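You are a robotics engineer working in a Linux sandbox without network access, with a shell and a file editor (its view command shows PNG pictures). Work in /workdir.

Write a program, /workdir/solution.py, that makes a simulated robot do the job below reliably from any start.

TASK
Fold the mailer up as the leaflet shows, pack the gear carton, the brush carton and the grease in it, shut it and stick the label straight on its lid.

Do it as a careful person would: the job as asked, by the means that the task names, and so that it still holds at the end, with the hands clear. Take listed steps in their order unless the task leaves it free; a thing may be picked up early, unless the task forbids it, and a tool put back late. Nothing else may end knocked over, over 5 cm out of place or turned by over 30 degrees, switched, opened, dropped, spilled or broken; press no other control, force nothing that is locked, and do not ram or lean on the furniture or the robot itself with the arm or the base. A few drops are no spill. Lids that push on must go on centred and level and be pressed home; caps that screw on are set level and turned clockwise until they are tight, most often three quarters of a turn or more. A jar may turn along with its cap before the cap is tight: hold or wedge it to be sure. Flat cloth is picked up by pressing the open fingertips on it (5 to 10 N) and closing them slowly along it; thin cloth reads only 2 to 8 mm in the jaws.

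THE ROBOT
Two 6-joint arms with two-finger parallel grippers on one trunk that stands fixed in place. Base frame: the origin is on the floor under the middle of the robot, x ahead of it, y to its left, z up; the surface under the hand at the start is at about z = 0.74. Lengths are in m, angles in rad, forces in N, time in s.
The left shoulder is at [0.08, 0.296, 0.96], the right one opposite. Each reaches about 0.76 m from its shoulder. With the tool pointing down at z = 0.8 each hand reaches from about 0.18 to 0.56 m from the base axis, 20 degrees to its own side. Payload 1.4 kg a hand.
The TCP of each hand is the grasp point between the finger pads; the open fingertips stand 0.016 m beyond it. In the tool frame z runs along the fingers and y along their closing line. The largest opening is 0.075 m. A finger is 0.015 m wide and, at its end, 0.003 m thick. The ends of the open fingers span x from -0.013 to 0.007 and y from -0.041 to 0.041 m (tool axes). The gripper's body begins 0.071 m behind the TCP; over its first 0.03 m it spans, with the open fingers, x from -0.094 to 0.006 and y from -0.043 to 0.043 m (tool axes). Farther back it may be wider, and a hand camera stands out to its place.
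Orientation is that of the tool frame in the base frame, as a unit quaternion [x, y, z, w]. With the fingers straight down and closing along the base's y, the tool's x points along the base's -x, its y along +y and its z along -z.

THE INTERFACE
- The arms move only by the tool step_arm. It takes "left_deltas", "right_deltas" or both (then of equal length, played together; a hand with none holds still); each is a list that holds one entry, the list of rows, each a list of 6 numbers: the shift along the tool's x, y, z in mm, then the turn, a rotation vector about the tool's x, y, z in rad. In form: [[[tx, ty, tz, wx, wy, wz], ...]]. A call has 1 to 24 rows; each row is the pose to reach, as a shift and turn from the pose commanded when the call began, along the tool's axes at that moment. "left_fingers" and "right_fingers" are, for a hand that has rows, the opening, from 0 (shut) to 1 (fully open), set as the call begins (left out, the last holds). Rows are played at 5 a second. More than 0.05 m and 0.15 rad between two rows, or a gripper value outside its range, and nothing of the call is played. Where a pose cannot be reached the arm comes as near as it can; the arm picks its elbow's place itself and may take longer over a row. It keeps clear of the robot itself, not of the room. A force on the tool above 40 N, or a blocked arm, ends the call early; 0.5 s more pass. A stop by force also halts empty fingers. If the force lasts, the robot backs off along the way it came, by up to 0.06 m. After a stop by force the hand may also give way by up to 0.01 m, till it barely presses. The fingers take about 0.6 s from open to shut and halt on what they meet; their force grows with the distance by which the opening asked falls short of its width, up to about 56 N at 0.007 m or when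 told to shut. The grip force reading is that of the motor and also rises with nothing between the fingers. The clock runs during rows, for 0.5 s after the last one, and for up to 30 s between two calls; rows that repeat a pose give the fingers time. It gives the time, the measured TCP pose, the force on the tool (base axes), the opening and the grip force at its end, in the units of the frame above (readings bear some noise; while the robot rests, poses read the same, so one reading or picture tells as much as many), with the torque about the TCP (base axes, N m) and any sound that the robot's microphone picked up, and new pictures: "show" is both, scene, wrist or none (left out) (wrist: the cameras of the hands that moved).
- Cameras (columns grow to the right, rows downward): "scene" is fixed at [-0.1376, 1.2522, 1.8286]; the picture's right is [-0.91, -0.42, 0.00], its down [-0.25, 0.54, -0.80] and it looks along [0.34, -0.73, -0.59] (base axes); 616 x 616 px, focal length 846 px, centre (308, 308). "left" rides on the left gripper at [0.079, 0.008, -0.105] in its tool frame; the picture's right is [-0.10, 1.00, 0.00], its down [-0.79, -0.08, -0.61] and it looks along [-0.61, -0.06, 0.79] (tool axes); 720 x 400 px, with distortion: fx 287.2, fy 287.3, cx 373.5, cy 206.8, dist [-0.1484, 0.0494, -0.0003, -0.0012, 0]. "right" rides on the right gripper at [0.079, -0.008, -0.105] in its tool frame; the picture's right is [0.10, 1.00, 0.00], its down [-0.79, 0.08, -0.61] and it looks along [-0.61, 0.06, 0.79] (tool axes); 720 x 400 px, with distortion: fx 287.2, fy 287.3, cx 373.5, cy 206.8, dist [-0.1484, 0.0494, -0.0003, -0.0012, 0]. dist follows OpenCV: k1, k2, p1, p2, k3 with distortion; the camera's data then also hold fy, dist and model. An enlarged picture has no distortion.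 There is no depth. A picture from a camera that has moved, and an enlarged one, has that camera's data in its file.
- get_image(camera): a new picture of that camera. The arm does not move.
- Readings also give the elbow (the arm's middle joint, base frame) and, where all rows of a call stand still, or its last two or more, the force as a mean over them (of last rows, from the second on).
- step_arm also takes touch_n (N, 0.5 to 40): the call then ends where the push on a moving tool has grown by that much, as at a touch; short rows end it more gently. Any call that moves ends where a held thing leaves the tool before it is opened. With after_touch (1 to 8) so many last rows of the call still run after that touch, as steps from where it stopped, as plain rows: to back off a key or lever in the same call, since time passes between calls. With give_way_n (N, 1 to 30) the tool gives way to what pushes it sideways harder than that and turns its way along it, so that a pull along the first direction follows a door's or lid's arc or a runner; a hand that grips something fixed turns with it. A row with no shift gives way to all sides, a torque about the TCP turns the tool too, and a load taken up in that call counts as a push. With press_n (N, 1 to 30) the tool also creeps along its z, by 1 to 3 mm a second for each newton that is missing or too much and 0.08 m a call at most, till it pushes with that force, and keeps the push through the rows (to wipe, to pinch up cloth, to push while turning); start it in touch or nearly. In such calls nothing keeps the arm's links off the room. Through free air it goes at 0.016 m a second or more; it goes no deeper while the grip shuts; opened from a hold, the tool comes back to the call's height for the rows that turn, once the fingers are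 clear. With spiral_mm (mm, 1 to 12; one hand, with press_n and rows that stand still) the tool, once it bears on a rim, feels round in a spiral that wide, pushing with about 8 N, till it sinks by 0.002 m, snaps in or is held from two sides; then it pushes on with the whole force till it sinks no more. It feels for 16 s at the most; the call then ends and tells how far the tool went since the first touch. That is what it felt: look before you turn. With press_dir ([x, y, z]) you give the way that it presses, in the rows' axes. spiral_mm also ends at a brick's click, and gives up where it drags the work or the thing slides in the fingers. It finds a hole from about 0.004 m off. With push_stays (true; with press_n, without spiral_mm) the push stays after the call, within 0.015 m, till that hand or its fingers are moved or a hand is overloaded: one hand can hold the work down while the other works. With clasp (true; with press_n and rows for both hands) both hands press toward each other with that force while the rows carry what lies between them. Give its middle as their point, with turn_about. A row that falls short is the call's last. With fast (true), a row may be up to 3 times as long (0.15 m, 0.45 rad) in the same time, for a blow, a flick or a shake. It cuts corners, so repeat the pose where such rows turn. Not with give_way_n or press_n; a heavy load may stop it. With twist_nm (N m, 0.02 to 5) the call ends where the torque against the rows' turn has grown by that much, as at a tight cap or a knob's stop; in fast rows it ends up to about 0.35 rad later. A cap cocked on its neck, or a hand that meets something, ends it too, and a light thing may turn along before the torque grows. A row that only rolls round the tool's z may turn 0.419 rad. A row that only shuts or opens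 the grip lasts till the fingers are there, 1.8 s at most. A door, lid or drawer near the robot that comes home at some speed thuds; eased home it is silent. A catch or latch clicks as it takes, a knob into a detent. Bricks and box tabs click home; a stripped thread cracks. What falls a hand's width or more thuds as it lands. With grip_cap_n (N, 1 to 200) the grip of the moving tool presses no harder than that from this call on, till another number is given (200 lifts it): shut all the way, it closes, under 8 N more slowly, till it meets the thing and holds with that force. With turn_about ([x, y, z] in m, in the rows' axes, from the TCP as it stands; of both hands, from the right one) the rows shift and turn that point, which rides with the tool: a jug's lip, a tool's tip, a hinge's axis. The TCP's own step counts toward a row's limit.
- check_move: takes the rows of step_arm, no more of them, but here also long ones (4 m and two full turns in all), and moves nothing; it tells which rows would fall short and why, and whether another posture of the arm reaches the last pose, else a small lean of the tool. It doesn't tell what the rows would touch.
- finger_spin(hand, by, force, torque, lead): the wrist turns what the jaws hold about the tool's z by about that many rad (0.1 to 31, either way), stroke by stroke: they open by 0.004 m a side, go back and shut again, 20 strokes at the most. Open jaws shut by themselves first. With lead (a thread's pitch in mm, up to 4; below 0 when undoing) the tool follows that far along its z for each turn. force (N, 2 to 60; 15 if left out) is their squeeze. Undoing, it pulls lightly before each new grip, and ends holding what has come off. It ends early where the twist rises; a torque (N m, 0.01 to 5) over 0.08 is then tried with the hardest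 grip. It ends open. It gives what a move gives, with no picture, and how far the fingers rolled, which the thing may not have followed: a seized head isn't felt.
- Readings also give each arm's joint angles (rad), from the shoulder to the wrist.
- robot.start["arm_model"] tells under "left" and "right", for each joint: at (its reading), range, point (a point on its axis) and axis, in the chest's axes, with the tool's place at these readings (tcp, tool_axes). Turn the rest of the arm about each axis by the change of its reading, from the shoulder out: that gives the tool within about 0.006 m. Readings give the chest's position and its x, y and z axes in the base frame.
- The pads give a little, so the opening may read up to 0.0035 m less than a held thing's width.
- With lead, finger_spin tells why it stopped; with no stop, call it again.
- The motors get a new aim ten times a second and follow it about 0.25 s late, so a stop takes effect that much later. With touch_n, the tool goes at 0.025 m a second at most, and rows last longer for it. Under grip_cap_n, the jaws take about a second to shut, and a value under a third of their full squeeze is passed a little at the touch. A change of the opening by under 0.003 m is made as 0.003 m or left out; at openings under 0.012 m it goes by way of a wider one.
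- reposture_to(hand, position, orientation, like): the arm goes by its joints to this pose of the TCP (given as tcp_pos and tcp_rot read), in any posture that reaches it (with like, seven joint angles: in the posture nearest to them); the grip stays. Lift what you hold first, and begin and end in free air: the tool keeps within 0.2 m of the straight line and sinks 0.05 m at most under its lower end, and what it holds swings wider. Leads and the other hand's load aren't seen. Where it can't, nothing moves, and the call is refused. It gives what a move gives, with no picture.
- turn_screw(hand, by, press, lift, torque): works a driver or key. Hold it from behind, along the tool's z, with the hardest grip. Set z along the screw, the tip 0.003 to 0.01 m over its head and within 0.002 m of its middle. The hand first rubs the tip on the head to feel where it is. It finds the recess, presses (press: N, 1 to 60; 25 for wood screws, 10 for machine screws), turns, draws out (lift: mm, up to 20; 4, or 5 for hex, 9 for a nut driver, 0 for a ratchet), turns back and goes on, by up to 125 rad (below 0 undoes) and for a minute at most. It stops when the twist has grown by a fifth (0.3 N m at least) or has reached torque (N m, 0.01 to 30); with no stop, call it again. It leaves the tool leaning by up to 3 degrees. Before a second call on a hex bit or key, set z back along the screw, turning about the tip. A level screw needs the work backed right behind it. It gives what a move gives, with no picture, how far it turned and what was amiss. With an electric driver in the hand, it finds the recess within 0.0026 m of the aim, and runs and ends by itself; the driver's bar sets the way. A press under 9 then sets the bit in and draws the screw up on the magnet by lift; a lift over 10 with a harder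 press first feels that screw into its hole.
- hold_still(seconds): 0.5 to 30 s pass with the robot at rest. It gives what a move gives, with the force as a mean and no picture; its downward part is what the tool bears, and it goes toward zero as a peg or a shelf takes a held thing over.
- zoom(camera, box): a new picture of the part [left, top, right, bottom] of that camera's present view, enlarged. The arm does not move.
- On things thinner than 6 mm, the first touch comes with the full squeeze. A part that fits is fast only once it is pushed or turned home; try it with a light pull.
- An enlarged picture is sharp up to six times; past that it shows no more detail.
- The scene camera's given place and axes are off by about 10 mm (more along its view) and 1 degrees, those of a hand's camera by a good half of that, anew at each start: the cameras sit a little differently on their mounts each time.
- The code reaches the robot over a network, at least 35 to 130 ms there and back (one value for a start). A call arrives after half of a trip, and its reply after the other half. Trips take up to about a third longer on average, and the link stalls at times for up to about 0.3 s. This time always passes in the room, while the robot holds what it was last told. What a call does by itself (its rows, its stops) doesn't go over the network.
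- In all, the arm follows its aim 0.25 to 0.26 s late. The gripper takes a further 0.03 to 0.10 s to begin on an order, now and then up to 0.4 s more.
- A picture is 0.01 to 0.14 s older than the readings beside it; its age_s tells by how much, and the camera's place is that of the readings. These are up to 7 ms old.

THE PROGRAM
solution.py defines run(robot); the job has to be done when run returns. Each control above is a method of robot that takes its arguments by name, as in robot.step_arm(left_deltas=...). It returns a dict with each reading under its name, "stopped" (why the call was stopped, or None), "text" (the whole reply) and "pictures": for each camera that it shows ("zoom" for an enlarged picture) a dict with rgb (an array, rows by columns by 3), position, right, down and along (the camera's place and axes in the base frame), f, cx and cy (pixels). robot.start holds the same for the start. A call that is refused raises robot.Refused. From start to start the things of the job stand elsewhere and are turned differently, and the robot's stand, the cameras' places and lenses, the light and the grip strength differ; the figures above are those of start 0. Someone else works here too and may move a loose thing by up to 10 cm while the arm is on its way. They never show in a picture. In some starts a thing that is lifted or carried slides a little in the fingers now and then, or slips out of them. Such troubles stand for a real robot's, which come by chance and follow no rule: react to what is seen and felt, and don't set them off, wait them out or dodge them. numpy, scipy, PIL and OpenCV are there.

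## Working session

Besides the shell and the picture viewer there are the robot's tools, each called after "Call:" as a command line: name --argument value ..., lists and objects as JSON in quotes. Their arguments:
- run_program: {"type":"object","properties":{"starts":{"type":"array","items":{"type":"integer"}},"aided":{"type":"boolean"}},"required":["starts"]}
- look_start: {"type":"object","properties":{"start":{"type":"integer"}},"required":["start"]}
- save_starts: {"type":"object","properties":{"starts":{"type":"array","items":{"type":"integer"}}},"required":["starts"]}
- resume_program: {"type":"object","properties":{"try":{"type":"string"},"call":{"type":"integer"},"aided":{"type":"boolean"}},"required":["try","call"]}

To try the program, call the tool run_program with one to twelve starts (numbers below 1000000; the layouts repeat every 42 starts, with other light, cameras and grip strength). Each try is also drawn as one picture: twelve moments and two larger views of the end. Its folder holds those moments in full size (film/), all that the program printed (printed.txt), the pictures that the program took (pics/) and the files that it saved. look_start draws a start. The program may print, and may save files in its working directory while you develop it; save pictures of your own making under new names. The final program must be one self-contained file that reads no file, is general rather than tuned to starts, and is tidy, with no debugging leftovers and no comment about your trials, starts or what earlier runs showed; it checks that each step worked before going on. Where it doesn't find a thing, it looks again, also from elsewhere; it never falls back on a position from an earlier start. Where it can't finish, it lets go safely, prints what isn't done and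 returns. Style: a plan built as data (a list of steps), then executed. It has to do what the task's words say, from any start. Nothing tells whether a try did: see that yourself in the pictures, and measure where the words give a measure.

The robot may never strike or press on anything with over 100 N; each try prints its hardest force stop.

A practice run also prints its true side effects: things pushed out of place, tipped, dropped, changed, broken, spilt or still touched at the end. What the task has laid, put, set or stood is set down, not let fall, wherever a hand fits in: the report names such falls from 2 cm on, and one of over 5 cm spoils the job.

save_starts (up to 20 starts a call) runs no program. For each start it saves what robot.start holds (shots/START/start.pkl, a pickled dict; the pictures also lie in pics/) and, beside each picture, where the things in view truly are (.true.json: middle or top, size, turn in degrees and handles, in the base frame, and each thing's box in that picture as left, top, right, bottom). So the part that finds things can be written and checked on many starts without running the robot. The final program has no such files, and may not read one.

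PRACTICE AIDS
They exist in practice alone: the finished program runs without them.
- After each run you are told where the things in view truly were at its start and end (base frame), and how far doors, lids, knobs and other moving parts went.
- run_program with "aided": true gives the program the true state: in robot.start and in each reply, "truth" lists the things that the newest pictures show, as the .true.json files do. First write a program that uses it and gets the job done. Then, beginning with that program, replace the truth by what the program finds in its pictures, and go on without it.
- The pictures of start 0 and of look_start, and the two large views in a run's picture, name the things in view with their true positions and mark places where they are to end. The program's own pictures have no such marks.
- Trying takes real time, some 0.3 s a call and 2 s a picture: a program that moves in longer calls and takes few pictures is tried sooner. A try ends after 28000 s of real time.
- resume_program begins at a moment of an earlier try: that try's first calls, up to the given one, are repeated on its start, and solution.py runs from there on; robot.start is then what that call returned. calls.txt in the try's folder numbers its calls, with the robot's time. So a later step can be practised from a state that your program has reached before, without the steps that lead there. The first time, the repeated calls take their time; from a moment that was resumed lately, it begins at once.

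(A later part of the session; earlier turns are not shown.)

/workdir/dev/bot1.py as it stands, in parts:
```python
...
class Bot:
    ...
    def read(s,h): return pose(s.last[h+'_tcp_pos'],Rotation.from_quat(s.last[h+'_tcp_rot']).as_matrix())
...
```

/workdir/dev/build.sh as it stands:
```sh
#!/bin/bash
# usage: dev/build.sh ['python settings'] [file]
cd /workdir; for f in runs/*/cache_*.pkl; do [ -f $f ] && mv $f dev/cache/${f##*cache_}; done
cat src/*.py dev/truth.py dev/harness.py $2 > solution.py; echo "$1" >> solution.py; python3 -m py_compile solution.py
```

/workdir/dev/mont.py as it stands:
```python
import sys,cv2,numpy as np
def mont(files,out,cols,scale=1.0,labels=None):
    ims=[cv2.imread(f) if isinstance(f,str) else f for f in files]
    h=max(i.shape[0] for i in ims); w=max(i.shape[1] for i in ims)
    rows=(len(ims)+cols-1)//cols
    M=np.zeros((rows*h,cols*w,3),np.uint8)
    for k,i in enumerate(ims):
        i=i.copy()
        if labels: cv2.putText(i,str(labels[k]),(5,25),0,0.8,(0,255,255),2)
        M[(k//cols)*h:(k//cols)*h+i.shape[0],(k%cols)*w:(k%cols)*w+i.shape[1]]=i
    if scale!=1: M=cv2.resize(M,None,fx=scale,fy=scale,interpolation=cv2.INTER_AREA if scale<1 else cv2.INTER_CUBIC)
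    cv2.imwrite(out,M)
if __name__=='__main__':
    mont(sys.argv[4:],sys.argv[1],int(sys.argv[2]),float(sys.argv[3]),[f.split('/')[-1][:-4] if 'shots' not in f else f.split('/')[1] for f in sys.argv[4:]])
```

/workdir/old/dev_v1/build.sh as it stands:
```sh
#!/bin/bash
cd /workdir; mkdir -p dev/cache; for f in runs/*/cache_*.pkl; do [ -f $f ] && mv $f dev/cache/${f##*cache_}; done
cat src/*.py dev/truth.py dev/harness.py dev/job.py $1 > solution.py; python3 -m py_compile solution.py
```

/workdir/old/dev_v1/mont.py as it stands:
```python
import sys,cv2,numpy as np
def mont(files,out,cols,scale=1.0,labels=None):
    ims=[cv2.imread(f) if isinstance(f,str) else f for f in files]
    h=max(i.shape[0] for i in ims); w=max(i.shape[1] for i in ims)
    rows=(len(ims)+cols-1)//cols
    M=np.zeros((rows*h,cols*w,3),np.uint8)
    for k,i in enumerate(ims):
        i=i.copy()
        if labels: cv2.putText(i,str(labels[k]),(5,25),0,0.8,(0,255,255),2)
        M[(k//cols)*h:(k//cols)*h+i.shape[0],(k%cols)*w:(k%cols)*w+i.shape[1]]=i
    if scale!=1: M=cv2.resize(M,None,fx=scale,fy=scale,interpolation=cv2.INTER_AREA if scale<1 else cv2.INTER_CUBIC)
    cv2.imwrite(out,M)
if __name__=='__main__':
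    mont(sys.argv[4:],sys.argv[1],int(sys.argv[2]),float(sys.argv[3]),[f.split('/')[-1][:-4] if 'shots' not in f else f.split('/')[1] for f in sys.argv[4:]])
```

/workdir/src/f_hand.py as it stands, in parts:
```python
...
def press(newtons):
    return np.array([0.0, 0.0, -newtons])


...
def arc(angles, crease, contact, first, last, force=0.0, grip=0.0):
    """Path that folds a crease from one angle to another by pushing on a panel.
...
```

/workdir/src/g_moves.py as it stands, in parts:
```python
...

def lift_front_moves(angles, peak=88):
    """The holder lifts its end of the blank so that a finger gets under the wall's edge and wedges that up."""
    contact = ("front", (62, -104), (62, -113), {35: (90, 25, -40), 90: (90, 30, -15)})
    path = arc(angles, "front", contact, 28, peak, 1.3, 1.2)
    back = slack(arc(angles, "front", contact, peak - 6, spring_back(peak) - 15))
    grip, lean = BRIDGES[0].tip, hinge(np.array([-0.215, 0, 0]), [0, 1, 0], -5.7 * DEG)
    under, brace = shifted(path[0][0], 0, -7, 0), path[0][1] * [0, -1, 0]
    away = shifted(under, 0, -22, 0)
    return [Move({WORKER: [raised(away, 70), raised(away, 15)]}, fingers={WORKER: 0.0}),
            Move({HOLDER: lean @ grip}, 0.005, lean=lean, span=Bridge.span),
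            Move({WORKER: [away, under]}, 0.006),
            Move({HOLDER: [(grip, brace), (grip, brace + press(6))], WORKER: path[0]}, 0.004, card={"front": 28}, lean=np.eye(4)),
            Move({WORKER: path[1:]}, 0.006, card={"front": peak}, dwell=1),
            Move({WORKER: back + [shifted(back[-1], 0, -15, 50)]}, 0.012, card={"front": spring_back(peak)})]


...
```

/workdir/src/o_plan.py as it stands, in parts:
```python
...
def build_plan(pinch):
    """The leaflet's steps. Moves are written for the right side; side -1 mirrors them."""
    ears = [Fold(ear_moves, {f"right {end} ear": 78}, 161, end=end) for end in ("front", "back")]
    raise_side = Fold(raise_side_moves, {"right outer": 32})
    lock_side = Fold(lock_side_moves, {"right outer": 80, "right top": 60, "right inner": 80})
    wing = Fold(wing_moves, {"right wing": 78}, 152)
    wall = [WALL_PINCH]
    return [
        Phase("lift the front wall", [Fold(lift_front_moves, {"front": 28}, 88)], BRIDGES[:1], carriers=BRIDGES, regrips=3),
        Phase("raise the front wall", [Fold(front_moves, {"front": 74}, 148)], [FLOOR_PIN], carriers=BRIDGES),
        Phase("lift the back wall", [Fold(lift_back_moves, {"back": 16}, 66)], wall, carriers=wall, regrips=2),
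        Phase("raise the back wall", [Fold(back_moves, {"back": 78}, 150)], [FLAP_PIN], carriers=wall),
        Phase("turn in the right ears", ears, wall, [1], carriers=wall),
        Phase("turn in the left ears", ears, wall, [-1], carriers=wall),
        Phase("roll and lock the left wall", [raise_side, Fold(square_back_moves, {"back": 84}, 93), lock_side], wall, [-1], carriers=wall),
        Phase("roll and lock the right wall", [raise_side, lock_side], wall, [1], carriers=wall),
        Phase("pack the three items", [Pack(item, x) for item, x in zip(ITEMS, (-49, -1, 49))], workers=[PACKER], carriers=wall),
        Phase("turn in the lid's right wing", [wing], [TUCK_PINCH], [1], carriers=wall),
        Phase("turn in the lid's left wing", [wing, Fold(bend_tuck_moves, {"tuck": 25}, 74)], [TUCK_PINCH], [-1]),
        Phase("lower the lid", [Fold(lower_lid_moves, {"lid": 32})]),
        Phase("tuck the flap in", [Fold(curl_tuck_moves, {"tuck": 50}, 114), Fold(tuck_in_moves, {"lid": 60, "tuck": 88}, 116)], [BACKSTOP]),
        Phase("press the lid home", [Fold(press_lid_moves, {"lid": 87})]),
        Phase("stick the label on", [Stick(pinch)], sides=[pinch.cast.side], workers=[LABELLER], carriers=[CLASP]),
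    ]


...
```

Call:
run_program --starts '[1,4]' --aided true

```text
start 1: the program ran to its end; ended at 119 s after 42 calls; force stops 0; side effects: sp box is still touched; sp box front is still touched; picture: runs/066_start1/film.png
truly, at the start (base frame, m): mailer middle [0.366, -0.053, 0.741], turned -121.0 degrees; gear carton middle [0.502, 0.267, 0.75], turned 29.0 degrees; mailer inside top [0.37, -0.055, 0.743], turned -121.0 degrees; brush carton middle [0.294, 0.13, 0.749], turned -148.0 degrees; grease middle [0.346, 0.217, 0.75], turned -118.0 degrees; label middle [0.562, -0.386, 0.815], turned -77.0 degrees; mailer left front ear middle [0.353, 0.089, 0.741], turned to -0.0 degrees (shut 90.0, open 0.0); mailer left inner wall middle [0.462, 0.108, 0.741], turned to 0.0 degrees (shut 90.0, open 0.0); mailer left wall top middle [0.445, 0.08, 0.741], turned to 0.0 degrees (shut 90.0, open 0.0); mailer left outer wall middle [0.429, 0.053, 0.741], turned to -0.0 degrees (shut 90.0, open 0.0); mailer right outer wall middle [0.304, -0.158, 0.741], turned to -0.0 degrees (shut 90.0, open 0.0); mailer right front ear middle [0.235, -0.108, 0.741], turned to -0.0 degrees (shut 90.0, open 0.0); mailer right wall top middle [0.287, -0.186, 0.741], turned to 0.0 degrees (shut 90.0, open 0.0); mailer front wall middle [0.293, -0.009, 0.741], turned to 0.0 degrees (shut 90.0, open 0.0); mailer right back ear middle [0.38, -0.194, 0.741], turned to 0.0 degrees (shut 90.0, open 0.0); mailer right inner wall middle [0.271, -0.213, 0.741], turned to 0.0 degrees (shut 90.0, open 0.0)
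truly, at the end (base frame, m): mailer middle [0.407, -0.056, 0.743], turned -113.0 degrees; gear carton middle [0.502, 0.267, 0.75], turned 29.0 degrees; mailer inside top [0.41, -0.057, 0.745], turned -113.0 degrees; brush carton middle [0.294, 0.13, 0.749], turned -148.0 degrees; grease middle [0.346, 0.217, 0.75], turned -118.0 degrees; label middle [0.562, -0.386, 0.815], turned -77.0 degrees; mailer left outer wall middle [0.455, 0.057, 0.742], turned to 1.2 degrees (shut 90.0, open 0.0); mailer left front ear middle [0.391, 0.076, 0.767], turned to 0.0 degrees (shut 90.0, open 0.0); mailer left wall top middle [0.467, 0.087, 0.742], turned to -0.0 degrees (shut 90.0, open 0.0); mailer front wall middle [0.346, -0.029, 0.771], turned to 70.0 degrees (shut 90.0, open 0.0); mailer left back ear middle [0.529, 0.017, 0.742], turned to 1.2 degrees (shut 90.0, open 0.0); mailer left inner wall middle [0.48, 0.116, 0.742], turned to -0.0 degrees (shut 90.0, open 0.0); mailer back wall middle [0.486, -0.089, 0.743], turned to 0.2 degrees (shut 90.0, open 0.0); mailer left lid wing middle [0.604, -0.027, 0.742], turned to 0.7 degrees (shut 90.0, open 0.0); mailer lid middle [0.563, -0.122, 0.744], turned to 0.3 degrees (shut 90.0, open 0.0); mailer right front ear middle [0.301, -0.135, 0.772], turned to -0.0 degrees (shut 90.0, open 0.0)
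truly, parts that move: mailer left front ear turns from 90 (shut) to 0 (open) degrees: -0 at the start, -0 to -0 on the way, 0 at the end; mailer left inner wall turns from 90 (shut) to 0 (open) degrees: 0 at the start, 0 to 0 on the way, -0 at the end; mailer left wall top turns from 90 (shut) to 0 (open) degrees: 0 at the start, 0 to 0 on the way, -0 at the end; mailer left outer wall turns from 90 (shut) to 0 (open) degrees: -0 at the start, -0 to 1.2 on the way, 1.2 at the end; mailer right outer wall turns from 90 (shut) to 0 (open) degrees: -0 at the start, -0 to 0.7 on the way, 0.7 at the end; mailer right front ear turns from 90 (shut) to 0 (open) degrees: -0 at the start, -0 to -0 on the way, -0 at the end; mailer right wall top turns from 90 (shut) to 0 (open) degrees: 0 at the start, 0 to 0 on the way, 0 at the end; mailer front wall turns from 90 (shut) to 0 (open) degrees: 0 at the start, 0 to 70 on the way, 70 at the end
Setback at 'lift the front wall': a hand fell short of its path

start 4: the program ran to its end; ended at 95 s after 33 calls; force stops 0; side effects: sp box is still touched; sp box front is still touched; picture: runs/066_start4/film.png
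truly, at the start (base frame, m): mailer middle [0.416, 0.016, 0.741], turned -72.0 degrees; gear carton middle [0.557, 0.276, 0.75], turned 141.0 degrees; mailer inside top [0.42, 0.017, 0.743], turned -72.0 degrees; brush carton middle [0.581, 0.367, 0.749], turned -48.0 degrees; grease middle [0.452, 0.273, 0.75], turned 166.0 degrees; label middle [0.575, -0.308, 0.815], turned -72.0 degrees; mailer front wall middle [0.335, -0.011, 0.741], turned to 0.0 degrees (shut 90.0, open 0.0); mailer right front ear middle [0.372, -0.12, 0.741], turned to -0.0 degrees (shut 90.0, open 0.0); mailer left front ear middle [0.301, 0.099, 0.741], turned to -0.0 degrees (shut 90.0, open 0.0); mailer right outer wall middle [0.455, -0.101, 0.741], turned to -0.0 degrees (shut 90.0, open 0.0); mailer right wall top middle [0.465, -0.132, 0.741], turned to 0.0 degrees (shut 90.0, open 0.0); mailer left outer wall middle [0.378, 0.132, 0.741], turned to -0.0 degrees (shut 90.0, open 0.0); mailer right inner wall middle [0.475, -0.162, 0.741], turned to 0.0 degrees (shut 90.0, open 0.0); mailer left wall top middle [0.368, 0.163, 0.741], turned to 0.0 degrees (shut 90.0, open 0.0); mailer back wall middle [0.498, 0.042, 0.741], turned to -0.0 degrees (shut 90.0, open 0.0); mailer right back ear middle [0.532, -0.067, 0.741], turned to 0.0 degrees (shut 90.0, open 0.0)
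truly, at the end (base frame, m): mailer middle [0.418, 0.016, 0.743], turned -72.0 degrees; gear carton middle [0.557, 0.276, 0.75], turned 141.0 degrees; mailer inside top [0.422, 0.017, 0.745], turned -72.0 degrees; brush carton middle [0.581, 0.367, 0.749], turned -48.0 degrees; label middle [0.575, -0.308, 0.815], turned -72.0 degrees; mailer right outer wall middle [0.455, -0.101, 0.742], turned to 1.2 degrees (shut 90.0, open 0.0); mailer right front ear middle [0.386, -0.115, 0.766], turned to 0.1 degrees (shut 90.0, open 0.0); mailer right wall top middle [0.465, -0.132, 0.742], turned to -0.0 degrees (shut 90.0, open 0.0); mailer front wall middle [0.351, -0.006, 0.769], turned to 61.5 degrees (shut 90.0, open 0.0); mailer right back ear middle [0.533, -0.068, 0.742], turned to 1.3 degrees (shut 90.0, open 0.0); mailer right inner wall middle [0.474, -0.162, 0.742], turned to -0.0 degrees (shut 90.0, open 0.0); mailer back wall middle [0.5, 0.042, 0.743], turned to 0.2 degrees (shut 90.0, open 0.0); mailer right lid wing middle [0.612, -0.031, 0.742], turned to 0.9 degrees (shut 90.0, open 0.0); mailer lid middle [0.579, 0.067, 0.743], turned to 0.3 degrees (shut 90.0, open 0.0); mailer left front ear middle [0.317, 0.104, 0.77], turned to 0.1 degrees (shut 90.0, open 0.0); mailer left outer wall middle [0.381, 0.133, 0.746], turned to 0.6 degrees (shut 90.0, open 0.0)
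truly, parts that move: mailer front wall turns from 90 (shut) to 0 (open) degrees: 0 at the start, 0 to 61.5 on the way, 61.5 at the end; mailer right front ear turns from 90 (shut) to 0 (open) degrees: -0 at the start, -0 to 0.1 on the way, 0.1 at the end; mailer left front ear turns from 90 (shut) to 0 (open) degrees: -0 at the start, -0 to 0.1 on the way, 0.1 at the end; mailer right outer wall turns from 90 (shut) to 0 (open) degrees: -0 at the start, -0 to 1.4 on the way, 1.2 at the end; mailer right wall top turns from 90 (shut) to 0 (open) degrees: 0 at the start, 0 to 0 on the way, -0 at the end; mailer left outer wall turns from 90 (shut) to 0 (open) degrees: -0 at the start, -0 to 0.8 on the way, 0.6 at the end; mailer right inner wall turns from 90 (shut) to 0 (open) degrees: 0 at the start, 0 to 0 on the way, -0 at the end; mailer left wall top turns from 90 (shut) to 0 (open) degrees: 0 at the start, 0 to 0 on the way, 0 at the end
Setback at 'lift the front wall': a hand fell short of its path
```

```bash
cd /workdir; for s in 1 4; do echo == $s; sed -n '/do lift_front/,$p' runs/066_start$s/log.txt | grep -v "^        " | cut -c1-120 | head -64; done
```

```text
== 1
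  do lift_front_moves  L-1 Bridge try 0 23
     . 26 L [-62 -133 30] m[0 1 0] F[0 1 -1] w0.0  box[0.0 0.0 0.0]
     . 27 R [-91 -1 30] m[-1 1 4] F[0 0 1] w34.0  box[0.0 -1.2 0.4] tilt 5
     . 28 L [-62 -111 14] m[-0 1 0] F[0 0 -0] w0.0  box[0.5 -1.0 0.3] tilt 5
     . 29 R [-95 -5 4] m[1 5 -0] F[0 -1 -6] w34.0 front=13 box[-2.9 -2.4 0.6] tilt 1
     . 29 L [-66 -112 5] m[4 9 10] F[-0 -0 4] w0.0  box[-2.9 -2.4 0.6] tilt 1
     . 30 L [-66 -102 28] m[4 40 21] F[-1 4 4] w0.0 front=30 box[1.3 5.4 -0.9] tilt 1
     . 32 L [-62 -116 69] m[0 -0 1] F[-0 -1 1] w0.0 front=12 box[1.3 5.4 -0.9]
   measure [34, 35, 36] [413 -60 -25] moved[1.3 5.4 -0.9] front=12
  do lift_front_moves  L-1 Bridge try 1 36
     . 38 L [-62 -133 30] m[0 0 -1] F[0 1 -1] w0.0  box[-0.2 -0.2 -0.3]
     . 39 R [-91 -8 30] m[-2 1 4] F[0 0 1] w34.0  box[0.4 -5.8 1.5] tilt 4
     . 40 L [-63 -110 15] m[1 0 -0] F[-0 0 -0] w0.0  box[0.4 -5.8 1.5] tilt 4
     . 41 R [-95 -12 4] m[-1 6 -1] F[-1 -1 -7] w34.0 front=26 box[-2.2 -8.0 1.7] tilt 2
     . 41 L [-65 -109 8] m[3 6 7] F[-0 1 2] w0.0  box[-2.2 -8.0 1.7] tilt 2
   >> 42 left hand out of reach, approached as far as the arm can: row 16 (row 16: the arm would meet the other arm; sho
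!!!! Setback at 'lift the front wall': a hand fell short of its path
## end call 42 t 119 pics 9 cpu 29 real 165
== 4
  do lift_front_moves  R+1 Bridge try 0 14
     . 17 R [62 -132 30] m[-0 -1 -0] F[0 -0 1] w0.0  box[-1.3 0.5 0.3]
     . 18 L [88 -2 30] m[2 2 4] F[-0 0 1] w34.0  box[-2.7 -2.6 0.1] tilt 5
     . 19 R [63 -111 14] m[-1 1 1] F[0 0 0] w0.0  box[-2.9 -2.4 -0.2] tilt 5
     . 20 L [94 -5 5] m[-2 5 -2] F[0 -1 -7] w34.0 front=12 back=2 box[1.3 -3.1 -0.7] tilt 2
     . 20 R [67 -112 6] m[-5 9 9] F[-0 1 3] w0.0  box[1.3 -3.1 -0.7] tilt 2
     . 21 R [67 -102 29] m[-5 39 19] F[0 4 3] w0.0 front=30 box[-1.3 5.4 0.6] tilt 1
     . 23 R [62 -117 69] m[-0 1 1] F[0 -0 -0] w0.0 front=11 back=0 box[-1.7 6.0 0.2]
   measure [25, 26, 27] [424 19 18] moved[-1.7 6.0 0.2] front=11
  do lift_front_moves  R+1 Bridge try 1 27
     . 29 R [62 -133 30] m[0 1 0] F[-0 1 -0] w0.0  box[-0.2 -0.5 -0.1]
     . 30 L [90 -9 30] m[2 3 4] F[-1 0 1] w34.0  box[-1.4 -8.8 -0.7] tilt 4
     . 31 R [62 -111 15] m[0 1 0] F[-0 0 0] w0.0  box[-1.4 -8.8 -0.7] tilt 4
     . 32 L [94 -12 5] m[-0 5 -2] F[1 -1 -8] w34.0 front=25 box[1.5 -8.7 -1.2] tilt 2
     . 32 R [66 -108 8] m[-4 5 7] F[0 -0 4] w0.0  box[1.5 -8.7 -1.2] tilt 2
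   >> 33 right hand out of reach, approached as far as the arm can: row 16 (row 16: the arm would meet the other arm; sh
!!!! Setback at 'lift the front wall': a hand fell short of its path
## end call 33 t 95 pics 6 cpu 24 real 139
```

```bash
cd /workdir; python3 - <<'EOF'
def sub(path,a,b):
    s=open(path).read(); assert s.count(a)==1,(path,a,s.count(a)); open(path,'w').write(s.replace(a,b))
p='src/g_moves.py'
sub(p,"def lift_front_moves(angles, peak=88):","def lift_front_moves(angles, peak=75):")
sub(p,"{35: (90, 25, -40), 90: (90, 30, -15)})\n    path = arc(angles, \"front\", contact, 28, peak, 1.3, 1.2)","{0: (90, 25, -38)})\n    path = arc(angles, \"front\", contact, 28, peak, 3.0, 2.0)")
sub(p,"(grip, brace + press(6))]","(grip, brace + press(10))]")
sub('src/o_plan.py','{"front": 28}, 88)','{"front": 26}, 75)')
EOF
dev/build.sh "CACHE=True; SETBACKS=[1]; REAL_LIMIT=1500; STOP_AT='turn in the right ears'"
```

```text
(no output)
```

Call:
run_program --starts '[1,4]' --aided true

```text
start 1: the program ran to its end; ended at 355 s after 154 calls; force stops 1, the hardest at 40 N; side effects: sp box left inner is still touched; picture: runs/067_start1/film.png
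truly, at the start (base frame, m): mailer middle [0.366, -0.053, 0.741], turned -121.0 degrees; gear carton middle [0.502, 0.267, 0.75], turned 29.0 degrees; mailer inside top [0.37, -0.055, 0.743], turned -121.0 degrees; brush carton middle [0.294, 0.13, 0.749], turned -148.0 degrees; grease middle [0.346, 0.217, 0.75], turned -118.0 degrees; label middle [0.562, -0.386, 0.815], turned -77.0 degrees; mailer left front ear middle [0.353, 0.089, 0.741], turned to -0.0 degrees (shut 90.0, open 0.0); mailer left inner wall middle [0.462, 0.108, 0.741], turned to 0.0 degrees (shut 90.0, open 0.0); mailer left wall top middle [0.445, 0.08, 0.741], turned to 0.0 degrees (shut 90.0, open 0.0); mailer left outer wall middle [0.429, 0.053, 0.741], turned to -0.0 degrees (shut 90.0, open 0.0); mailer right outer wall middle [0.304, -0.158, 0.741], turned to -0.0 degrees (shut 90.0, open 0.0); mailer right front ear middle [0.235, -0.108, 0.741], turned to -0.0 degrees (shut 90.0, open 0.0); mailer right wall top middle [0.287, -0.186, 0.741], turned to 0.0 degrees (shut 90.0, open 0.0); mailer front wall middle [0.293, -0.009, 0.741], turned to 0.0 degrees (shut 90.0, open 0.0); mailer right back ear middle [0.38, -0.194, 0.741], turned to 0.0 degrees (shut 90.0, open 0.0); mailer right inner wall middle [0.271, -0.213, 0.741], turned to 0.0 degrees (shut 90.0, open 0.0)
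truly, at the end (base frame, m): mailer middle [0.348, -0.088, 0.742], turned -133.0 degrees; gear carton middle [0.502, 0.267, 0.75], turned 29.0 degrees; mailer inside top [0.351, -0.091, 0.744], turned -133.0 degrees; brush carton middle [0.294, 0.13, 0.749], turned -148.0 degrees; grease middle [0.346, 0.217, 0.75], turned -118.0 degrees; label middle [0.562, -0.386, 0.815], turned -77.0 degrees; mailer left inner wall middle [0.475, 0.048, 0.742], turned to 0.3 degrees (shut 90.0, open 0.0); mailer left wall top middle [0.454, 0.025, 0.742], turned to -0.3 degrees (shut 90.0, open 0.0); mailer left outer wall middle [0.431, 0.001, 0.742], turned to -0.0 degrees (shut 90.0, open 0.0); mailer right lid wing middle [0.4, -0.279, 0.764], turned to 0.6 degrees (shut 90.0, open 0.0); mailer left front ear middle [0.381, 0.037, 0.771], turned to -1.4 degrees (shut 90.0, open 0.0); mailer left back ear middle [0.487, -0.062, 0.748], turned to 1.2 degrees (shut 90.0, open 0.0); mailer tuck flap middle [0.527, -0.257, 0.779], turned to 0.3 degrees (shut 90.0, open 0.0); mailer lid middle [0.47, -0.203, 0.764], turned to -1.0 degrees (shut 90.0, open 0.0); mailer right back ear middle [0.33, -0.229, 0.747], turned to 0.3 degrees (shut 90.0, open 0.0); label feeder middle [0.603, -0.376, 0.777], turned -77.0 degrees
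truly, parts that move: mailer left front ear turns from 90 (shut) to 0 (open) degrees: -0 at the start, -14.1 to 0.1 on the way, -1.4 at the end; mailer left inner wall turns from 90 (shut) to 0 (open) degrees: 0 at the start, -0.3 to 2.7 on the way, 0.3 at the end; mailer left wall top turns from 90 (shut) to 0 (open) degrees: 0 at the start, -0.4 to 7.8 on the way, -0.3 at the end; mailer left outer wall turns from 90 (shut) to 0 (open) degrees: -0 at the start, -0 to 2.7 on the way, -0 at the end; mailer right outer wall turns from 90 (shut) to 0 (open) degrees: -0 at the start, -0 to 0.3 on the way, 0 at the end; mailer right front ear turns from 90 (shut) to 0 (open) degrees: -0 at the start, -14.1 to -0 on the way, -1.3 at the end; mailer right wall top turns from 90 (shut) to 0 (open) degrees: 0 at the start, 0 to 0 on the way, 0 at the end; mailer front wall turns from 90 (shut) to 0 (open) degrees: 0 at the start, 0 to 141.6 on the way, 80 at the end
Setback at 'raise the back wall': stopped in row 7 (right hand): the force on the tool passed its limit at 40 N (the rea

start 4: the program ran to its end; ended at 269 s after 123 calls; force stops 0; side effects: sp box front is still touched; picture: runs/067_start4/film.png
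truly, at the start (base frame, m): mailer middle [0.416, 0.016, 0.741], turned -72.0 degrees; gear carton middle [0.557, 0.276, 0.75], turned 141.0 degrees; mailer inside top [0.42, 0.017, 0.743], turned -72.0 degrees; brush carton middle [0.581, 0.367, 0.749], turned -48.0 degrees; grease middle [0.452, 0.273, 0.75], turned 166.0 degrees; label middle [0.575, -0.308, 0.815], turned -72.0 degrees; mailer front wall middle [0.335, -0.011, 0.741], turned to 0.0 degrees (shut 90.0, open 0.0); mailer right front ear middle [0.372, -0.12, 0.741], turned to -0.0 degrees (shut 90.0, open 0.0); mailer left front ear middle [0.301, 0.099, 0.741], turned to -0.0 degrees (shut 90.0, open 0.0); mailer right outer wall middle [0.455, -0.101, 0.741], turned to -0.0 degrees (shut 90.0, open 0.0); mailer right wall top middle [0.465, -0.132, 0.741], turned to 0.0 degrees (shut 90.0, open 0.0); mailer left outer wall middle [0.378, 0.132, 0.741], turned to -0.0 degrees (shut 90.0, open 0.0); mailer right inner wall middle [0.475, -0.162, 0.741], turned to 0.0 degrees (shut 90.0, open 0.0); mailer left wall top middle [0.368, 0.163, 0.741], turned to 0.0 degrees (shut 90.0, open 0.0); mailer back wall middle [0.498, 0.042, 0.741], turned to -0.0 degrees (shut 90.0, open 0.0); mailer right back ear middle [0.532, -0.067, 0.741], turned to 0.0 degrees (shut 90.0, open 0.0)
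truly, at the end (base frame, m): mailer middle [0.379, -0.048, 0.741], turned -82.0 degrees; gear carton middle [0.557, 0.276, 0.75], turned 141.0 degrees; mailer inside top [0.383, -0.048, 0.743], turned -82.0 degrees; brush carton middle [0.581, 0.367, 0.749], turned -48.0 degrees; grease middle [0.452, 0.273, 0.75], turned 166.0 degrees; label middle [0.575, -0.308, 0.815], turned -72.0 degrees; mailer right front ear middle [0.339, -0.17, 0.769], turned to -1.5 degrees (shut 90.0, open 0.0); mailer front wall middle [0.324, -0.056, 0.77], turned to 90.4 degrees (shut 90.0, open 0.0); mailer right outer wall middle [0.396, -0.17, 0.742], turned to 0.9 degrees (shut 90.0, open 0.0); mailer right wall top middle [0.401, -0.202, 0.743], turned to 1.3 degrees (shut 90.0, open 0.0); mailer right inner wall middle [0.405, -0.233, 0.744], turned to 1.2 degrees (shut 90.0, open 0.0); mailer left back ear middle [0.446, 0.077, 0.748], turned to 0.3 degrees (shut 90.0, open 0.0); mailer right back ear middle [0.478, -0.15, 0.748], turned to 1.3 degrees (shut 90.0, open 0.0); mailer left lid wing middle [0.531, 0.077, 0.767], turned to 0.9 degrees (shut 90.0, open 0.0); mailer back wall middle [0.463, -0.037, 0.748], turned to 12.3 degrees (shut 90.0, open 0.0); mailer left wall top middle [0.358, 0.105, 0.742], turned to 0.1 degrees (shut 90.0, open 0.0)
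truly, parts that move: mailer front wall turns from 90 (shut) to 0 (open) degrees: 0 at the start, 0 to 141.2 on the way, 90.4 at the end; mailer right front ear turns from 90 (shut) to 0 (open) degrees: -0 at the start, -13.2 to -0 on the way, -1.5 at the end; mailer left front ear turns from 90 (shut) to 0 (open) degrees: -0 at the start, -13.2 to 0.1 on the way, -0.8 at the end; mailer right outer wall turns from 90 (shut) to 0 (open) degrees: -0 at the start, -0 to 3 on the way, 0.9 at the end; mailer right wall top turns from 90 (shut) to 0 (open) degrees: 0 at the start, 0 to 6.9 on the way, 1.3 at the end; mailer left outer wall turns from 90 (shut) to 0 (open) degrees: -0 at the start, -0 to 0.8 on the way, 0.1 at the end; mailer right inner wall turns from 90 (shut) to 0 (open) degrees: 0 at the start, 0 to 1.2 on the way, 1.2 at the end; mailer left wall top turns from 90 (shut) to 0 (open) degrees: 0 at the start, 0 to 0.1 on the way, 0.1 at the end
Setback at 'lift the back wall': the card doesn't stay as it should
```

```bash
cd /workdir; for s in 1 4; do echo == $s; sed -n '/do lift_front/,$p' runs/067_start$s/log.txt | grep -v "^        " | cut -c1-120 | head -70; done
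```

```text
== 1
  do lift_front_moves  L-1 Bridge try 0 20
     . 22 L [-62 -134 29] m[-0 1 0] F[0 1 -1] w0.0  box[0.2 0.2 0.1]
     . 23 R [-90 -0 31] m[-2 1 3] F[0 0 1] w34.0  box[2.1 -1.1 -0.1] tilt 5
     . 24 L [-63 -110 14] m[1 -0 0] F[-0 -0 0] w0.0  box[2.1 -1.1 -0.1] tilt 5
     . 25 R [-94 -5 4] m[-0 5 -1] F[-0 -2 -11] w34.0 front=18 box[-1.6 -3.0 0.1] tilt 1
     . 25 L [-66 -110 8] m[4 7 7] F[1 3 3] w0.0  box[-1.6 -3.0 0.1] tilt 1
     . 26 L [-65 -103 22] m[3 30 24] F[1 6 1] w0.0 front=37 box[-0.9 -2.1 0.6] tilt 1
     . 28 L [-62 -120 60] m[0 1 1] F[-0 -1 1] w0.0 front=17 box[-0.7 -1.7 1.1]
   measure [31, 32, 33] [348 -95 -44] moved[-0.7 -1.7 1.1] front=17
  do lift_front_moves  L-1 Bridge try 1 33
     . 36 L [-62 -132 29] m[-0 0 0] F[-0 -0 0] w0.0  box[-0.0 -0.5 -0.3]
     . 37 R [-89 3 31] m[-2 1 3] F[-0 0 1] w34.0  box[3.0 0.3 -1.3] tilt 4
     . 38 L [-62 -110 14] m[0 -0 0] F[0 -1 0] w0.0  box[3.0 0.3 -1.3] tilt 4
     . 39 R [-94 -6 5] m[0 10 -1] F[-1 -2 -11] w34.0 front=35 back=2 box[-0.8 -4.2 -0.0] tilt 2
     . 39 L [-66 -99 16] m[4 -5 -1] F[0 0 4] w0.0  box[-0.8 -4.2 -0.0] tilt 2
     . 40 L [-65 -82 35] m[3 12 12] F[0 3 2] w0.0 front=63 box[-0.4 -3.9 -0.1] tilt 1
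     . 42 L [-62 -119 63] m[0 1 1] F[0 -1 1] w0.0 front=32 box[-0.4 -3.9 -0.1]
   measure [44, 45, 46] [345 -92 -45] moved[-0.4 -3.9 -0.1] front=32
## raise the front wall | call 46 t 127 pics 12 cpu 36 real 171
  take L-1 Pin 46
     . 47 R [-93 6 2] m[0 2 1] F[0 0 1] w50.2 back=-0 box[-0.3 1.3 -0.2]
     . 48 R [-93 7 73] m[0 0 1] F[1 0 1] w50.2  box[-0.3 1.3 -0.2]
   measure [50, 51] [346 -92 -45] moved[-0.2 1.3 -0.2] 
     . 52 R [26 29 14] m[-1 0 1] F[-0 0 0] w44.3  box[-0.0 0.1 -0.1]
     . 53 R [26 29 6] m[-1 0 1] F[0 0 0] w44.3  box[-0.0 0.1 -0.1]
     . 54 R [27 29 5] m[-2 0 2] F[1 -0 -4] w44.3  box[-0.0 0.1 -0.1]
     . 55 R [27 29 5] m[-2 -0 1] F[1 -0 -9] w44.3  box[-0.0 0.1 -0.1]
     . 56 R [28 30 5] m[-3 -1 1] F[1 -0 -14] w44.3  box[-0.0 0.1 -0.1]
  do front_moves  L-1 Pin try 0 56
     . 58 L [-44 -113 11] m[-1 1 1] F[-0 -0 1] w0.0  box[-0.1 0.1 -0.2]
     . 59 L [-45 -97 25] m[-0 -4 -3] F[-0 3 1] w0.0 front=46 box[-0.1 0.1 -0.2]
     . 60 L [-46 -89 33] m[1 -3 1] F[-0 2 2] w0.0 front=58 box[-0.1 0.1 -0.2]
     . 61 L [-46 -72 43] m[1 7 5] F[-0 3 2] w0.0 front=79 box[-0.1 0.1 -0.2]
     . 62 L [-45 -30 33] m[0 11 -2] F[0 3 -4] w0.0 front=135 box[-0.1 0.1 -0.2]
     . 67 L [-46 -80 92] m[1 -0 2] F[-0 -0 0] w0.0 front=83 box[-0.1 0.1 -0.2]
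   measure [69, 70, 71] [347 -92 -45] moved[-0.1 0.1 -0.2] front=83
## lift the back wall | call 71 t 168 pics 17 cpu 37 real 240
  take R+1 WallPinch 71
     . 72 R [24 30 14] m[1 -1 1] F[0 -0 1] w44.3  box[-0.1 0.1 0.2]
     . 73 R [24 30 87] m[1 -1 -1] F[-0 -0 -0] w44.3  box[-0.1 0.1 0.2]
   measure [76, 77] [347 -92 -45] moved[-0.1 0.1 0.2] 
     . 78 L [-51 -63 67] m[-1 0 0] F[-0 0 0] w31.9  box[0.0 0.0 0.0]
     . 79 L [-51 -63 37] m[-1 0 0] F[-0 0 0] w31.9  box[0.0 0.0 0.0]
     . 80 L [-51 -58 37] m[-1 1 0] F[-0 0 0] w2.5 front=90 box[-0.3 -1.1 0.1]
     . 81 L [-52 -58 36] m[-0 2 1] F[-0 0 -8] w2.5  box[-0.2 -1.3 0.1]
   measure [84, 85, 86] [346 -91 -45] moved[-0.2 -1.3 0.1] 
  do lift_back_moves  R+1 WallPinch try 0 86
     . 89 R [100 242 46] m[-1 0 1] F[0 -0 -0] w0.0  box[-0.0 -0.0 -0.0]
     . 90 L [-64 -54 55] m[2 -1 -9] F[2 1 -3] w2.5 lo=3 lt=8 li=3 box[-3.8 1.4 0.1] tilt 13
     . 91 R [57 243 8] m[-0 -1 -1] F[-1 0 -0] w0.0  box[-3.8 1.4 0.1] tilt 13
     . 92 L [-52 -54 38] m[0 -1 1] F[-0 -1 1] w2.5 front=95 lo=1 lt=1 box[-2.2 3.3 0.5] tilt 6
     . 92 R [63 240 22] m[-0 1 1] F[0 0 1] w0.0  box[-2.2 3.3 0.5] tilt 6
     . 93 L [-52 -55 36] m[0 -0 1] F[-0 -0 -8] w2.5  box[-2.4 2.8 0.1] tilt 6
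     . 94 R [67 90 233] m[-4 -22 -11] F[-5 -3 -5] w0.0 lfe=-3 front=136 lid=14 back=15 box[-2.6 -14.9 0.8] tilt 46
     . 96 R [113 239 47] m[-1 1 1] F[0 -0 0] w0.0 front=90 lid=-0 box[-2.9 3.6 1.1]
   measure [99, 100, 101] [351 -92 -44] moved[-2.8 3.6 1.1] back=0
  do lift_back_moves  R+1 WallPinch try 1 101
     . 103 R [99 241 48] m[-0 1 -1] F[-0 -0 -0] w0.0 back=0 box[0.0 0.0 0.0]
     . 104 L [-63 -57 55] m[3 -1 -9] F[2 1 -3] w2.5 lo=3 lt=8 box[-2.2 -1.5 -1.6] tilt 13
     . 105 R [57 242 7] m[0 -0 -0] F[-0 0 -0] w0.0  box[-2.2 -1.5 -1.6] tilt 13
     . 106 L [-51 -56 38] m[1 -2 1] F[-0 -0 0] w2.5 front=95 lo=1 lid=1 lt=1 box[-1.3 0.2 -0.6] tilt 5
     . 106 R [63 240 22] m[-0 1 1] F[0 -0 1] w0.0  box[-1.3 0.2 -0.6] tilt 5
     . 107 L [-52 -57 36] m[2 -1 1] F[-0 -0 -8] w2.5  box[-1.1 0.0 -0.3] tilt 5
     . 108 R [67 53 235] m[-4 -12 -8] F[-5 -2 -5] w0.0 front=132 lo=2 lid=15 back=32 box[-1.7 -15.3 0.1] tilt 43
     . 110 R [112 241 49] m[0 -1 -0] F[0 -0 0] w0.0 front=90 lid=1 back=13 box[-2.1 1.3 0.5]
   measure [113, 114, 115] [353 -91 -43] moved[-2.1 1.3 0.5] back=13
  do lift_back_moves  R+1 WallPinch try 2 115
     . 117 R [100 242 46] m[-1 0 1] F[-0 -0 -0] w0.0  box[0.0 0.0 -0.0]
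     . 118 L [-62 -57 55] m[3 -2 -9] F[2 0 -3] w2.5 lt=8 box[-0.7 -1.7 -1.7] tilt 13
     . 119 R [57 243 7] m[-0 -1 -0] F[-1 0 -1] w0.0  box[-0.7 -1.7 -1.7] tilt 13
== 4
  do lift_front_moves  R+1 Bridge try 0 14
     . 17 R [62 -133 28] m[-0 0 2] F[0 -1 2] w0.0  box[-1.3 0.8 0.1]
     . 18 L [88 -2 30] m[2 2 4] F[-0 0 1] w34.0  box[-2.1 -2.4 -0.2] tilt 5
     . 19 R [63 -111 13] m[-1 1 1] F[0 -0 1] w0.0  box[-2.7 -1.9 -0.5] tilt 5
     . 20 L [92 -5 6] m[-1 5 -2] F[1 -2 -12] w34.0 front=15 back=2 box[0.7 -1.8 -0.7] tilt 2
     . 20 R [67 -109 9] m[-5 6 6] F[-0 3 3] w0.0  box[0.7 -1.8 -0.7] tilt 2
     . 21 R [67 -102 24] m[-5 28 22] F[-0 6 0] w0.0 front=35 box[0.4 -0.8 -1.0] tilt 1
     . 23 R [62 -120 60] m[0 0 1] F[0 -1 1] w0.0 front=16 back=0 box[0.4 -0.8 -1.0]
   measure [25, 26, 27] [418 15 17] moved[0.3 -0.7 -1.1] front=16
  do lift_front_moves  R+1 Bridge try 1 27
     . 29 R [62 -133 31] m[0 1 -1] F[-1 2 -2] w0.0  box[0.1 -0.1 0.1]
     . 30 L [87 -0 30] m[2 3 4] F[-1 0 1] w34.0  box[-3.6 -2.1 0.7] tilt 4
     . 31 R [62 -111 14] m[0 1 0] F[-0 0 0] w0.0  box[-3.6 -2.1 0.7] tilt 4
     . 32 L [91 -6 5] m[0 9 -2] F[1 -2 -12] w34.0 front=33 back=2 box[-1.1 -5.0 0.3] tilt 2
     . 32 R [63 -100 16] m[-1 -4 -2] F[0 1 3] w0.0  box[-1.1 -5.0 0.3] tilt 2
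     . 33 R [63 -80 39] m[-1 10 9] F[0 4 0] w0.0 front=64 box[-1.4 -4.8 0.1] tilt 1
     . 35 R [62 -118 65] m[-0 -0 -1] F[-0 1 -1] w0.0 front=33 back=0 box[-1.4 -4.8 0.1]
   measure [37, 38, 39] [413 14 17] moved[-1.4 -4.8 0.1] front=33
## raise the front wall | call 39 t 102 pics 9 cpu 26 real 141
  take L-1 Pin 39
     . 40 L [94 2 5] m[-1 5 -1] F[0 1 -1] w50.0  box[0.6 -0.1 0.4]
     . 41 L [94 5 74] m[-1 2 -0] F[0 0 -0] w50.0  box[0.6 -0.1 0.4]
   measure [45, 46] [413 14 17] moved[0.6 -0.1 0.4] 
     . 47 R [24 28 16] m[1 1 -1] F[-0 0 -0] w44.4  box[-0.0 0.1 -0.1]
     . 48 R [24 27 7] m[1 2 -1] F[-0 0 -0] w44.4  box[-0.0 0.1 -0.1]
     . 49 R [25 26 6] m[0 3 1] F[0 0 -5] w44.0  box[-0.0 0.1 -0.1]
     . 50 R [24 26 5] m[1 3 1] F[-0 0 -10] w44.0  box[-0.0 0.1 -0.1]
     . 51 R [24 26 5] m[1 3 2] F[0 0 -15] w44.0  box[-0.0 0.1 -0.1]
  do front_moves  L-1 Pin try 0 51
     . 54 L [-46 -112 12] m[1 -1 0] F[-0 -0 0] w0.0  box[-0.0 0.1 -0.1]
     . 55 L [-45 -94 26] m[-0 -6 -3] F[1 3 -0] w0.0 front=47 box[-0.0 0.1 -0.1]
     . 56 L [-46 -87 34] m[1 -4 1] F[-0 2 2] w0.0 front=57 box[-0.1 0.4 -0.3]
     . 57 L [-46 -69 45] m[1 5 4] F[-1 3 3] w0.0 front=79 box[-0.3 0.6 -0.2] tilt 1
     . 58 L [-46 -28 33] m[1 9 -2] F[2 3 -6] w0.0 front=135 box[-0.2 0.8 -0.1]
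     . 63 L [-45 -79 93] m[0 -1 -0] F[1 0 -1] w0.0 front=82 box[-0.2 1.0 -0.4]
   measure [65, 66, 67] [414 14 17] moved[-0.2 1.0 -0.4] front=82
## lift the back wall | call 67 t 151 pics 14 cpu 27 real 201
  take L-1 WallPinch 67
     . 68 R [24 25 11] m[1 3 3] F[0 0 1] w44.4  box[0.0 0.0 -0.0]
     . 69 R [25 28 84] m[0 0 3] F[0 0 0] w44.4  box[0.0 0.0 -0.0]
   measure [71, 72] [414 14 17] moved[0.1 -0.0 -0.1] 
     . 73 R [52 -63 69] m[-0 -0 -2] F[-0 0 -1] w31.8  box[0.0 0.0 0.0]
     . 74 R [53 -63 38] m[-1 -0 -1] F[-0 0 -0] w31.8  box[0.0 0.0 0.0]
     . 75 R [53 -57 37] m[-1 0 -0] F[-0 0 -0] w2.6 front=90 box[-0.6 -1.9 0.0]
     . 76 R [54 -57 37] m[-2 0 0] F[-1 0 -9] w2.6  box[-0.6 -1.9 0.0]
  carry to [378 -44 11] 76
     . 78 R [92 -115 37] m[-1 2 -0] F[-0 0 -0] w2.6  box[44.6 -54.5 -6.3]
     . 79 R [53 -58 37] m[-1 2 -0] F[-0 0 -8] w2.6  box[-0.7 -3.4 -0.1]
   measure [81, 82, 83] [375 -44 11] moved[-0.7 -3.6 0.2] 
  do lift_back_moves  L-1 WallPinch try 0 83
     . 85 L [-100 241 48] m[1 1 -1] F[0 -0 -0] w0.0  box[0.0 0.0 -0.1]
     . 86 R [61 -53 52] m[2 0 -6] F[-2 1 -4] w2.6 ro=3 rt=7 box[2.5 1.9 -0.6] tilt 10
     . 87 L [-57 242 8] m[0 0 -1] F[-0 -0 -0] w0.0  box[2.5 1.9 -0.6] tilt 10
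     . 88 R [51 -52 43] m[2 -1 -4] F[-0 1 -3] w2.6 front=95 ro=1 rt=1 box[1.6 4.0 -0.8] tilt 5
     . 88 L [-64 241 19] m[2 1 5] F[0 0 1] w0.0  box[1.6 4.0 -0.8] tilt 5
     . 89 R [53 -53 37] m[-0 0 0] F[0 0 -8] w2.6  box[2.3 3.5 -1.3] tilt 4
     . 90 L [-68 91 236] m[4 -22 -13] F[2 -3 -2] w0.0 rfe=-4 front=137 ro=2 lid=13 back=15 box[1.8 -15.2 -1.7] tilt 47
     . 92 L [-113 240 45] m[1 1 3] F[-0 -0 0] w0.0 rfe=-2 front=91 ro=1 lid=0 box[2.4 3.9 -1.6]
   measure [94, 95, 96] [379 -46 9] moved[2.5 4.0 -1.6] back=-0
  do lift_back_moves  L-1 WallPinch try 1 96
     . 98 L [-99 241 46] m[0 1 1] F[-0 -0 0] w0.0 back=-0 box[0.0 0.0 0.0]
     . 99 R [61 -55 52] m[1 -0 -6] F[-2 1 -4] w2.6 ro=3 rt=7 box[0.5 -1.4 1.0] tilt 11
     . 100 L [-56 242 7] m[-1 -0 0] F[-0 -0 0] w0.0  box[0.6 -1.2 0.9] tilt 11
     . 101 R [50 -55 42] m[2 -1 -3] F[0 0 -2] w2.6 front=96 ro=1 rt=1 back=2 box[-0.2 0.2 0.2] tilt 6
     . 101 L [-64 241 19] m[1 1 5] F[1 1 1] w0.0  box[-0.2 0.2 0.2] tilt 6
     . 102 R [52 -55 37] m[-0 -1 0] F[0 -0 -8] w2.6  box[0.0 0.3 -0.1] tilt 5
     . 103 L [-70 64 241] m[7 -23 -14] F[3 -3 -3] w0.0 rfe=-4 front=137 ro=3 lid=13 back=22 box[0.1 -18.2 -0.1] tilt 47
     . 105 L [-114 242 45] m[1 -2 4] F[0 0 0] w0.0 rfe=-2 front=90 ro=1 lid=0 box[1.1 1.8 -0.6]
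   measure [107, 108, 109] [381 -47 9] moved[1.0 1.8 -0.6] back=7
  do lift_back_moves  L-1 WallPinch try 2 109
```

```bash
cd /workdir; tail -22 runs/067_start1/log.txt | cut -c1-150; ls runs/067_start1/film; grep -n "raise the back" runs/067_start1/log.txt
```

```text
  take R+1 Pin 129
     . 130 L [-50 -57 37] m[2 -1 0] F[0 -0 0] w2.5  box[0.6 -0.0 -0.4]
     . 131 L [-50 -58 36] m[2 1 1] F[0 0 -0] w27.5 front=82 box[0.4 2.5 -0.6] tilt 15
     . 132 L [-50 -58 115] m[1 0 2] F[0 0 0] w27.5 front=80 box[0.2 1.8 -0.4] tilt 17
   measure [134, 135] [354 -92 -43] moved[0.2 2.5 -0.4] 
     . 136 L [-190 6 13] m[0 0 0] F[0 -0 0] w35.9 li=-0 lt=-0 lfe=-1 box[0.1 -2.9 0.1] tilt 3
     . 137 L [-190 6 5] m[0 0 -0] F[0 -0 -0] w35.9  box[-0.1 -3.1 0.0] tilt 1
     . 138 L [-190 5 4] m[-0 1 1] F[0 -0 -5] w35.9  box[0.3 -3.4 0.4]
     . 139 L [-190 5 3] m[-0 0 2] F[0 -0 -9] w35.9  box[0.3 -3.4 0.4]
     . 140 L [-189 5 2] m[-1 1 2] F[0 -0 -14] w35.9  box[0.3 -3.4 0.4]
  do back_moves  R+1 Pin try 0 140
     . 142 R [63 243 12] m[-0 0 -0] F[-1 0 -0] w0.0  box[-0.2 -3.3 0.2]
     . 143 R [56 40 186] m[-1 5 0] F[0 -0 0] w0.0 back=13 box[0.3 -3.4 0.4]
     . 144 R [57 18 33] m[-7 10 4] F[0 0 1] w0.0  box[0.2 -3.5 0.2]
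     . 145 R [73 -6 8] m[-23 25 19] F[-0 -0 0] w0.0  box[0.2 -3.5 0.2]
     . 147 R [71 121 140] m[-1 0 -0] F[-1 -0 -1] w0.0 lid=-1 box[0.2 -3.4 0.3]
     . 148 R [130 121 159] m[-0 -0 1] F[1 0 1] w0.0  box[0.2 -3.3 0.5]
   measure [150, 151, 152] [351 -90 -43] moved[0.2 -3.5 0.2] back=13
  do back_moves  R+1 Pin try 1 152
   !! 154 stopped in row 7 (right hand): the force on the tool passed its limit at 40 N (the reading
!!!! Setback at 'raise the back wall': stopped in row 7 (right hand): the force on the tool passed its limit at 40 N (the readings are from after the 
## end call 154 t 355 pics 36 cpu 41 real 647
00_0s.png
01_42s.png
02_61s.png
03_79s.png
04_98s.png
05_117s.png
06_153s.png
07_180s.png
08_215s.png
09_256s.png
10_303s.png
11_355s.png
8:        raise the back wall            R+1 Pin [350 -95 -46] 21 
107:## raise the back wall | call 129 t 303 pics 31 cpu 40 real 578
128:!!!! Setback at 'raise the back wall': stopped in row 7 (right hand): the force on the tool passed its limit at 40 N (the readings are from after the stop); the commanded pose is now the measured one
```

```bash
cd /workdir; python3 dev/mont.py v/m.png 2 1.0 runs/067_start1/film/10_303s.png runs/067_start1/film/11_355s.png; tail -5 runs/067_start1/calls.txt
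```

```text
150 350.1 s get_image
151 350.3 s zoom
152 350.4 s get_image
153 353.2 s step_arm
154 355.0 s step_arm
```

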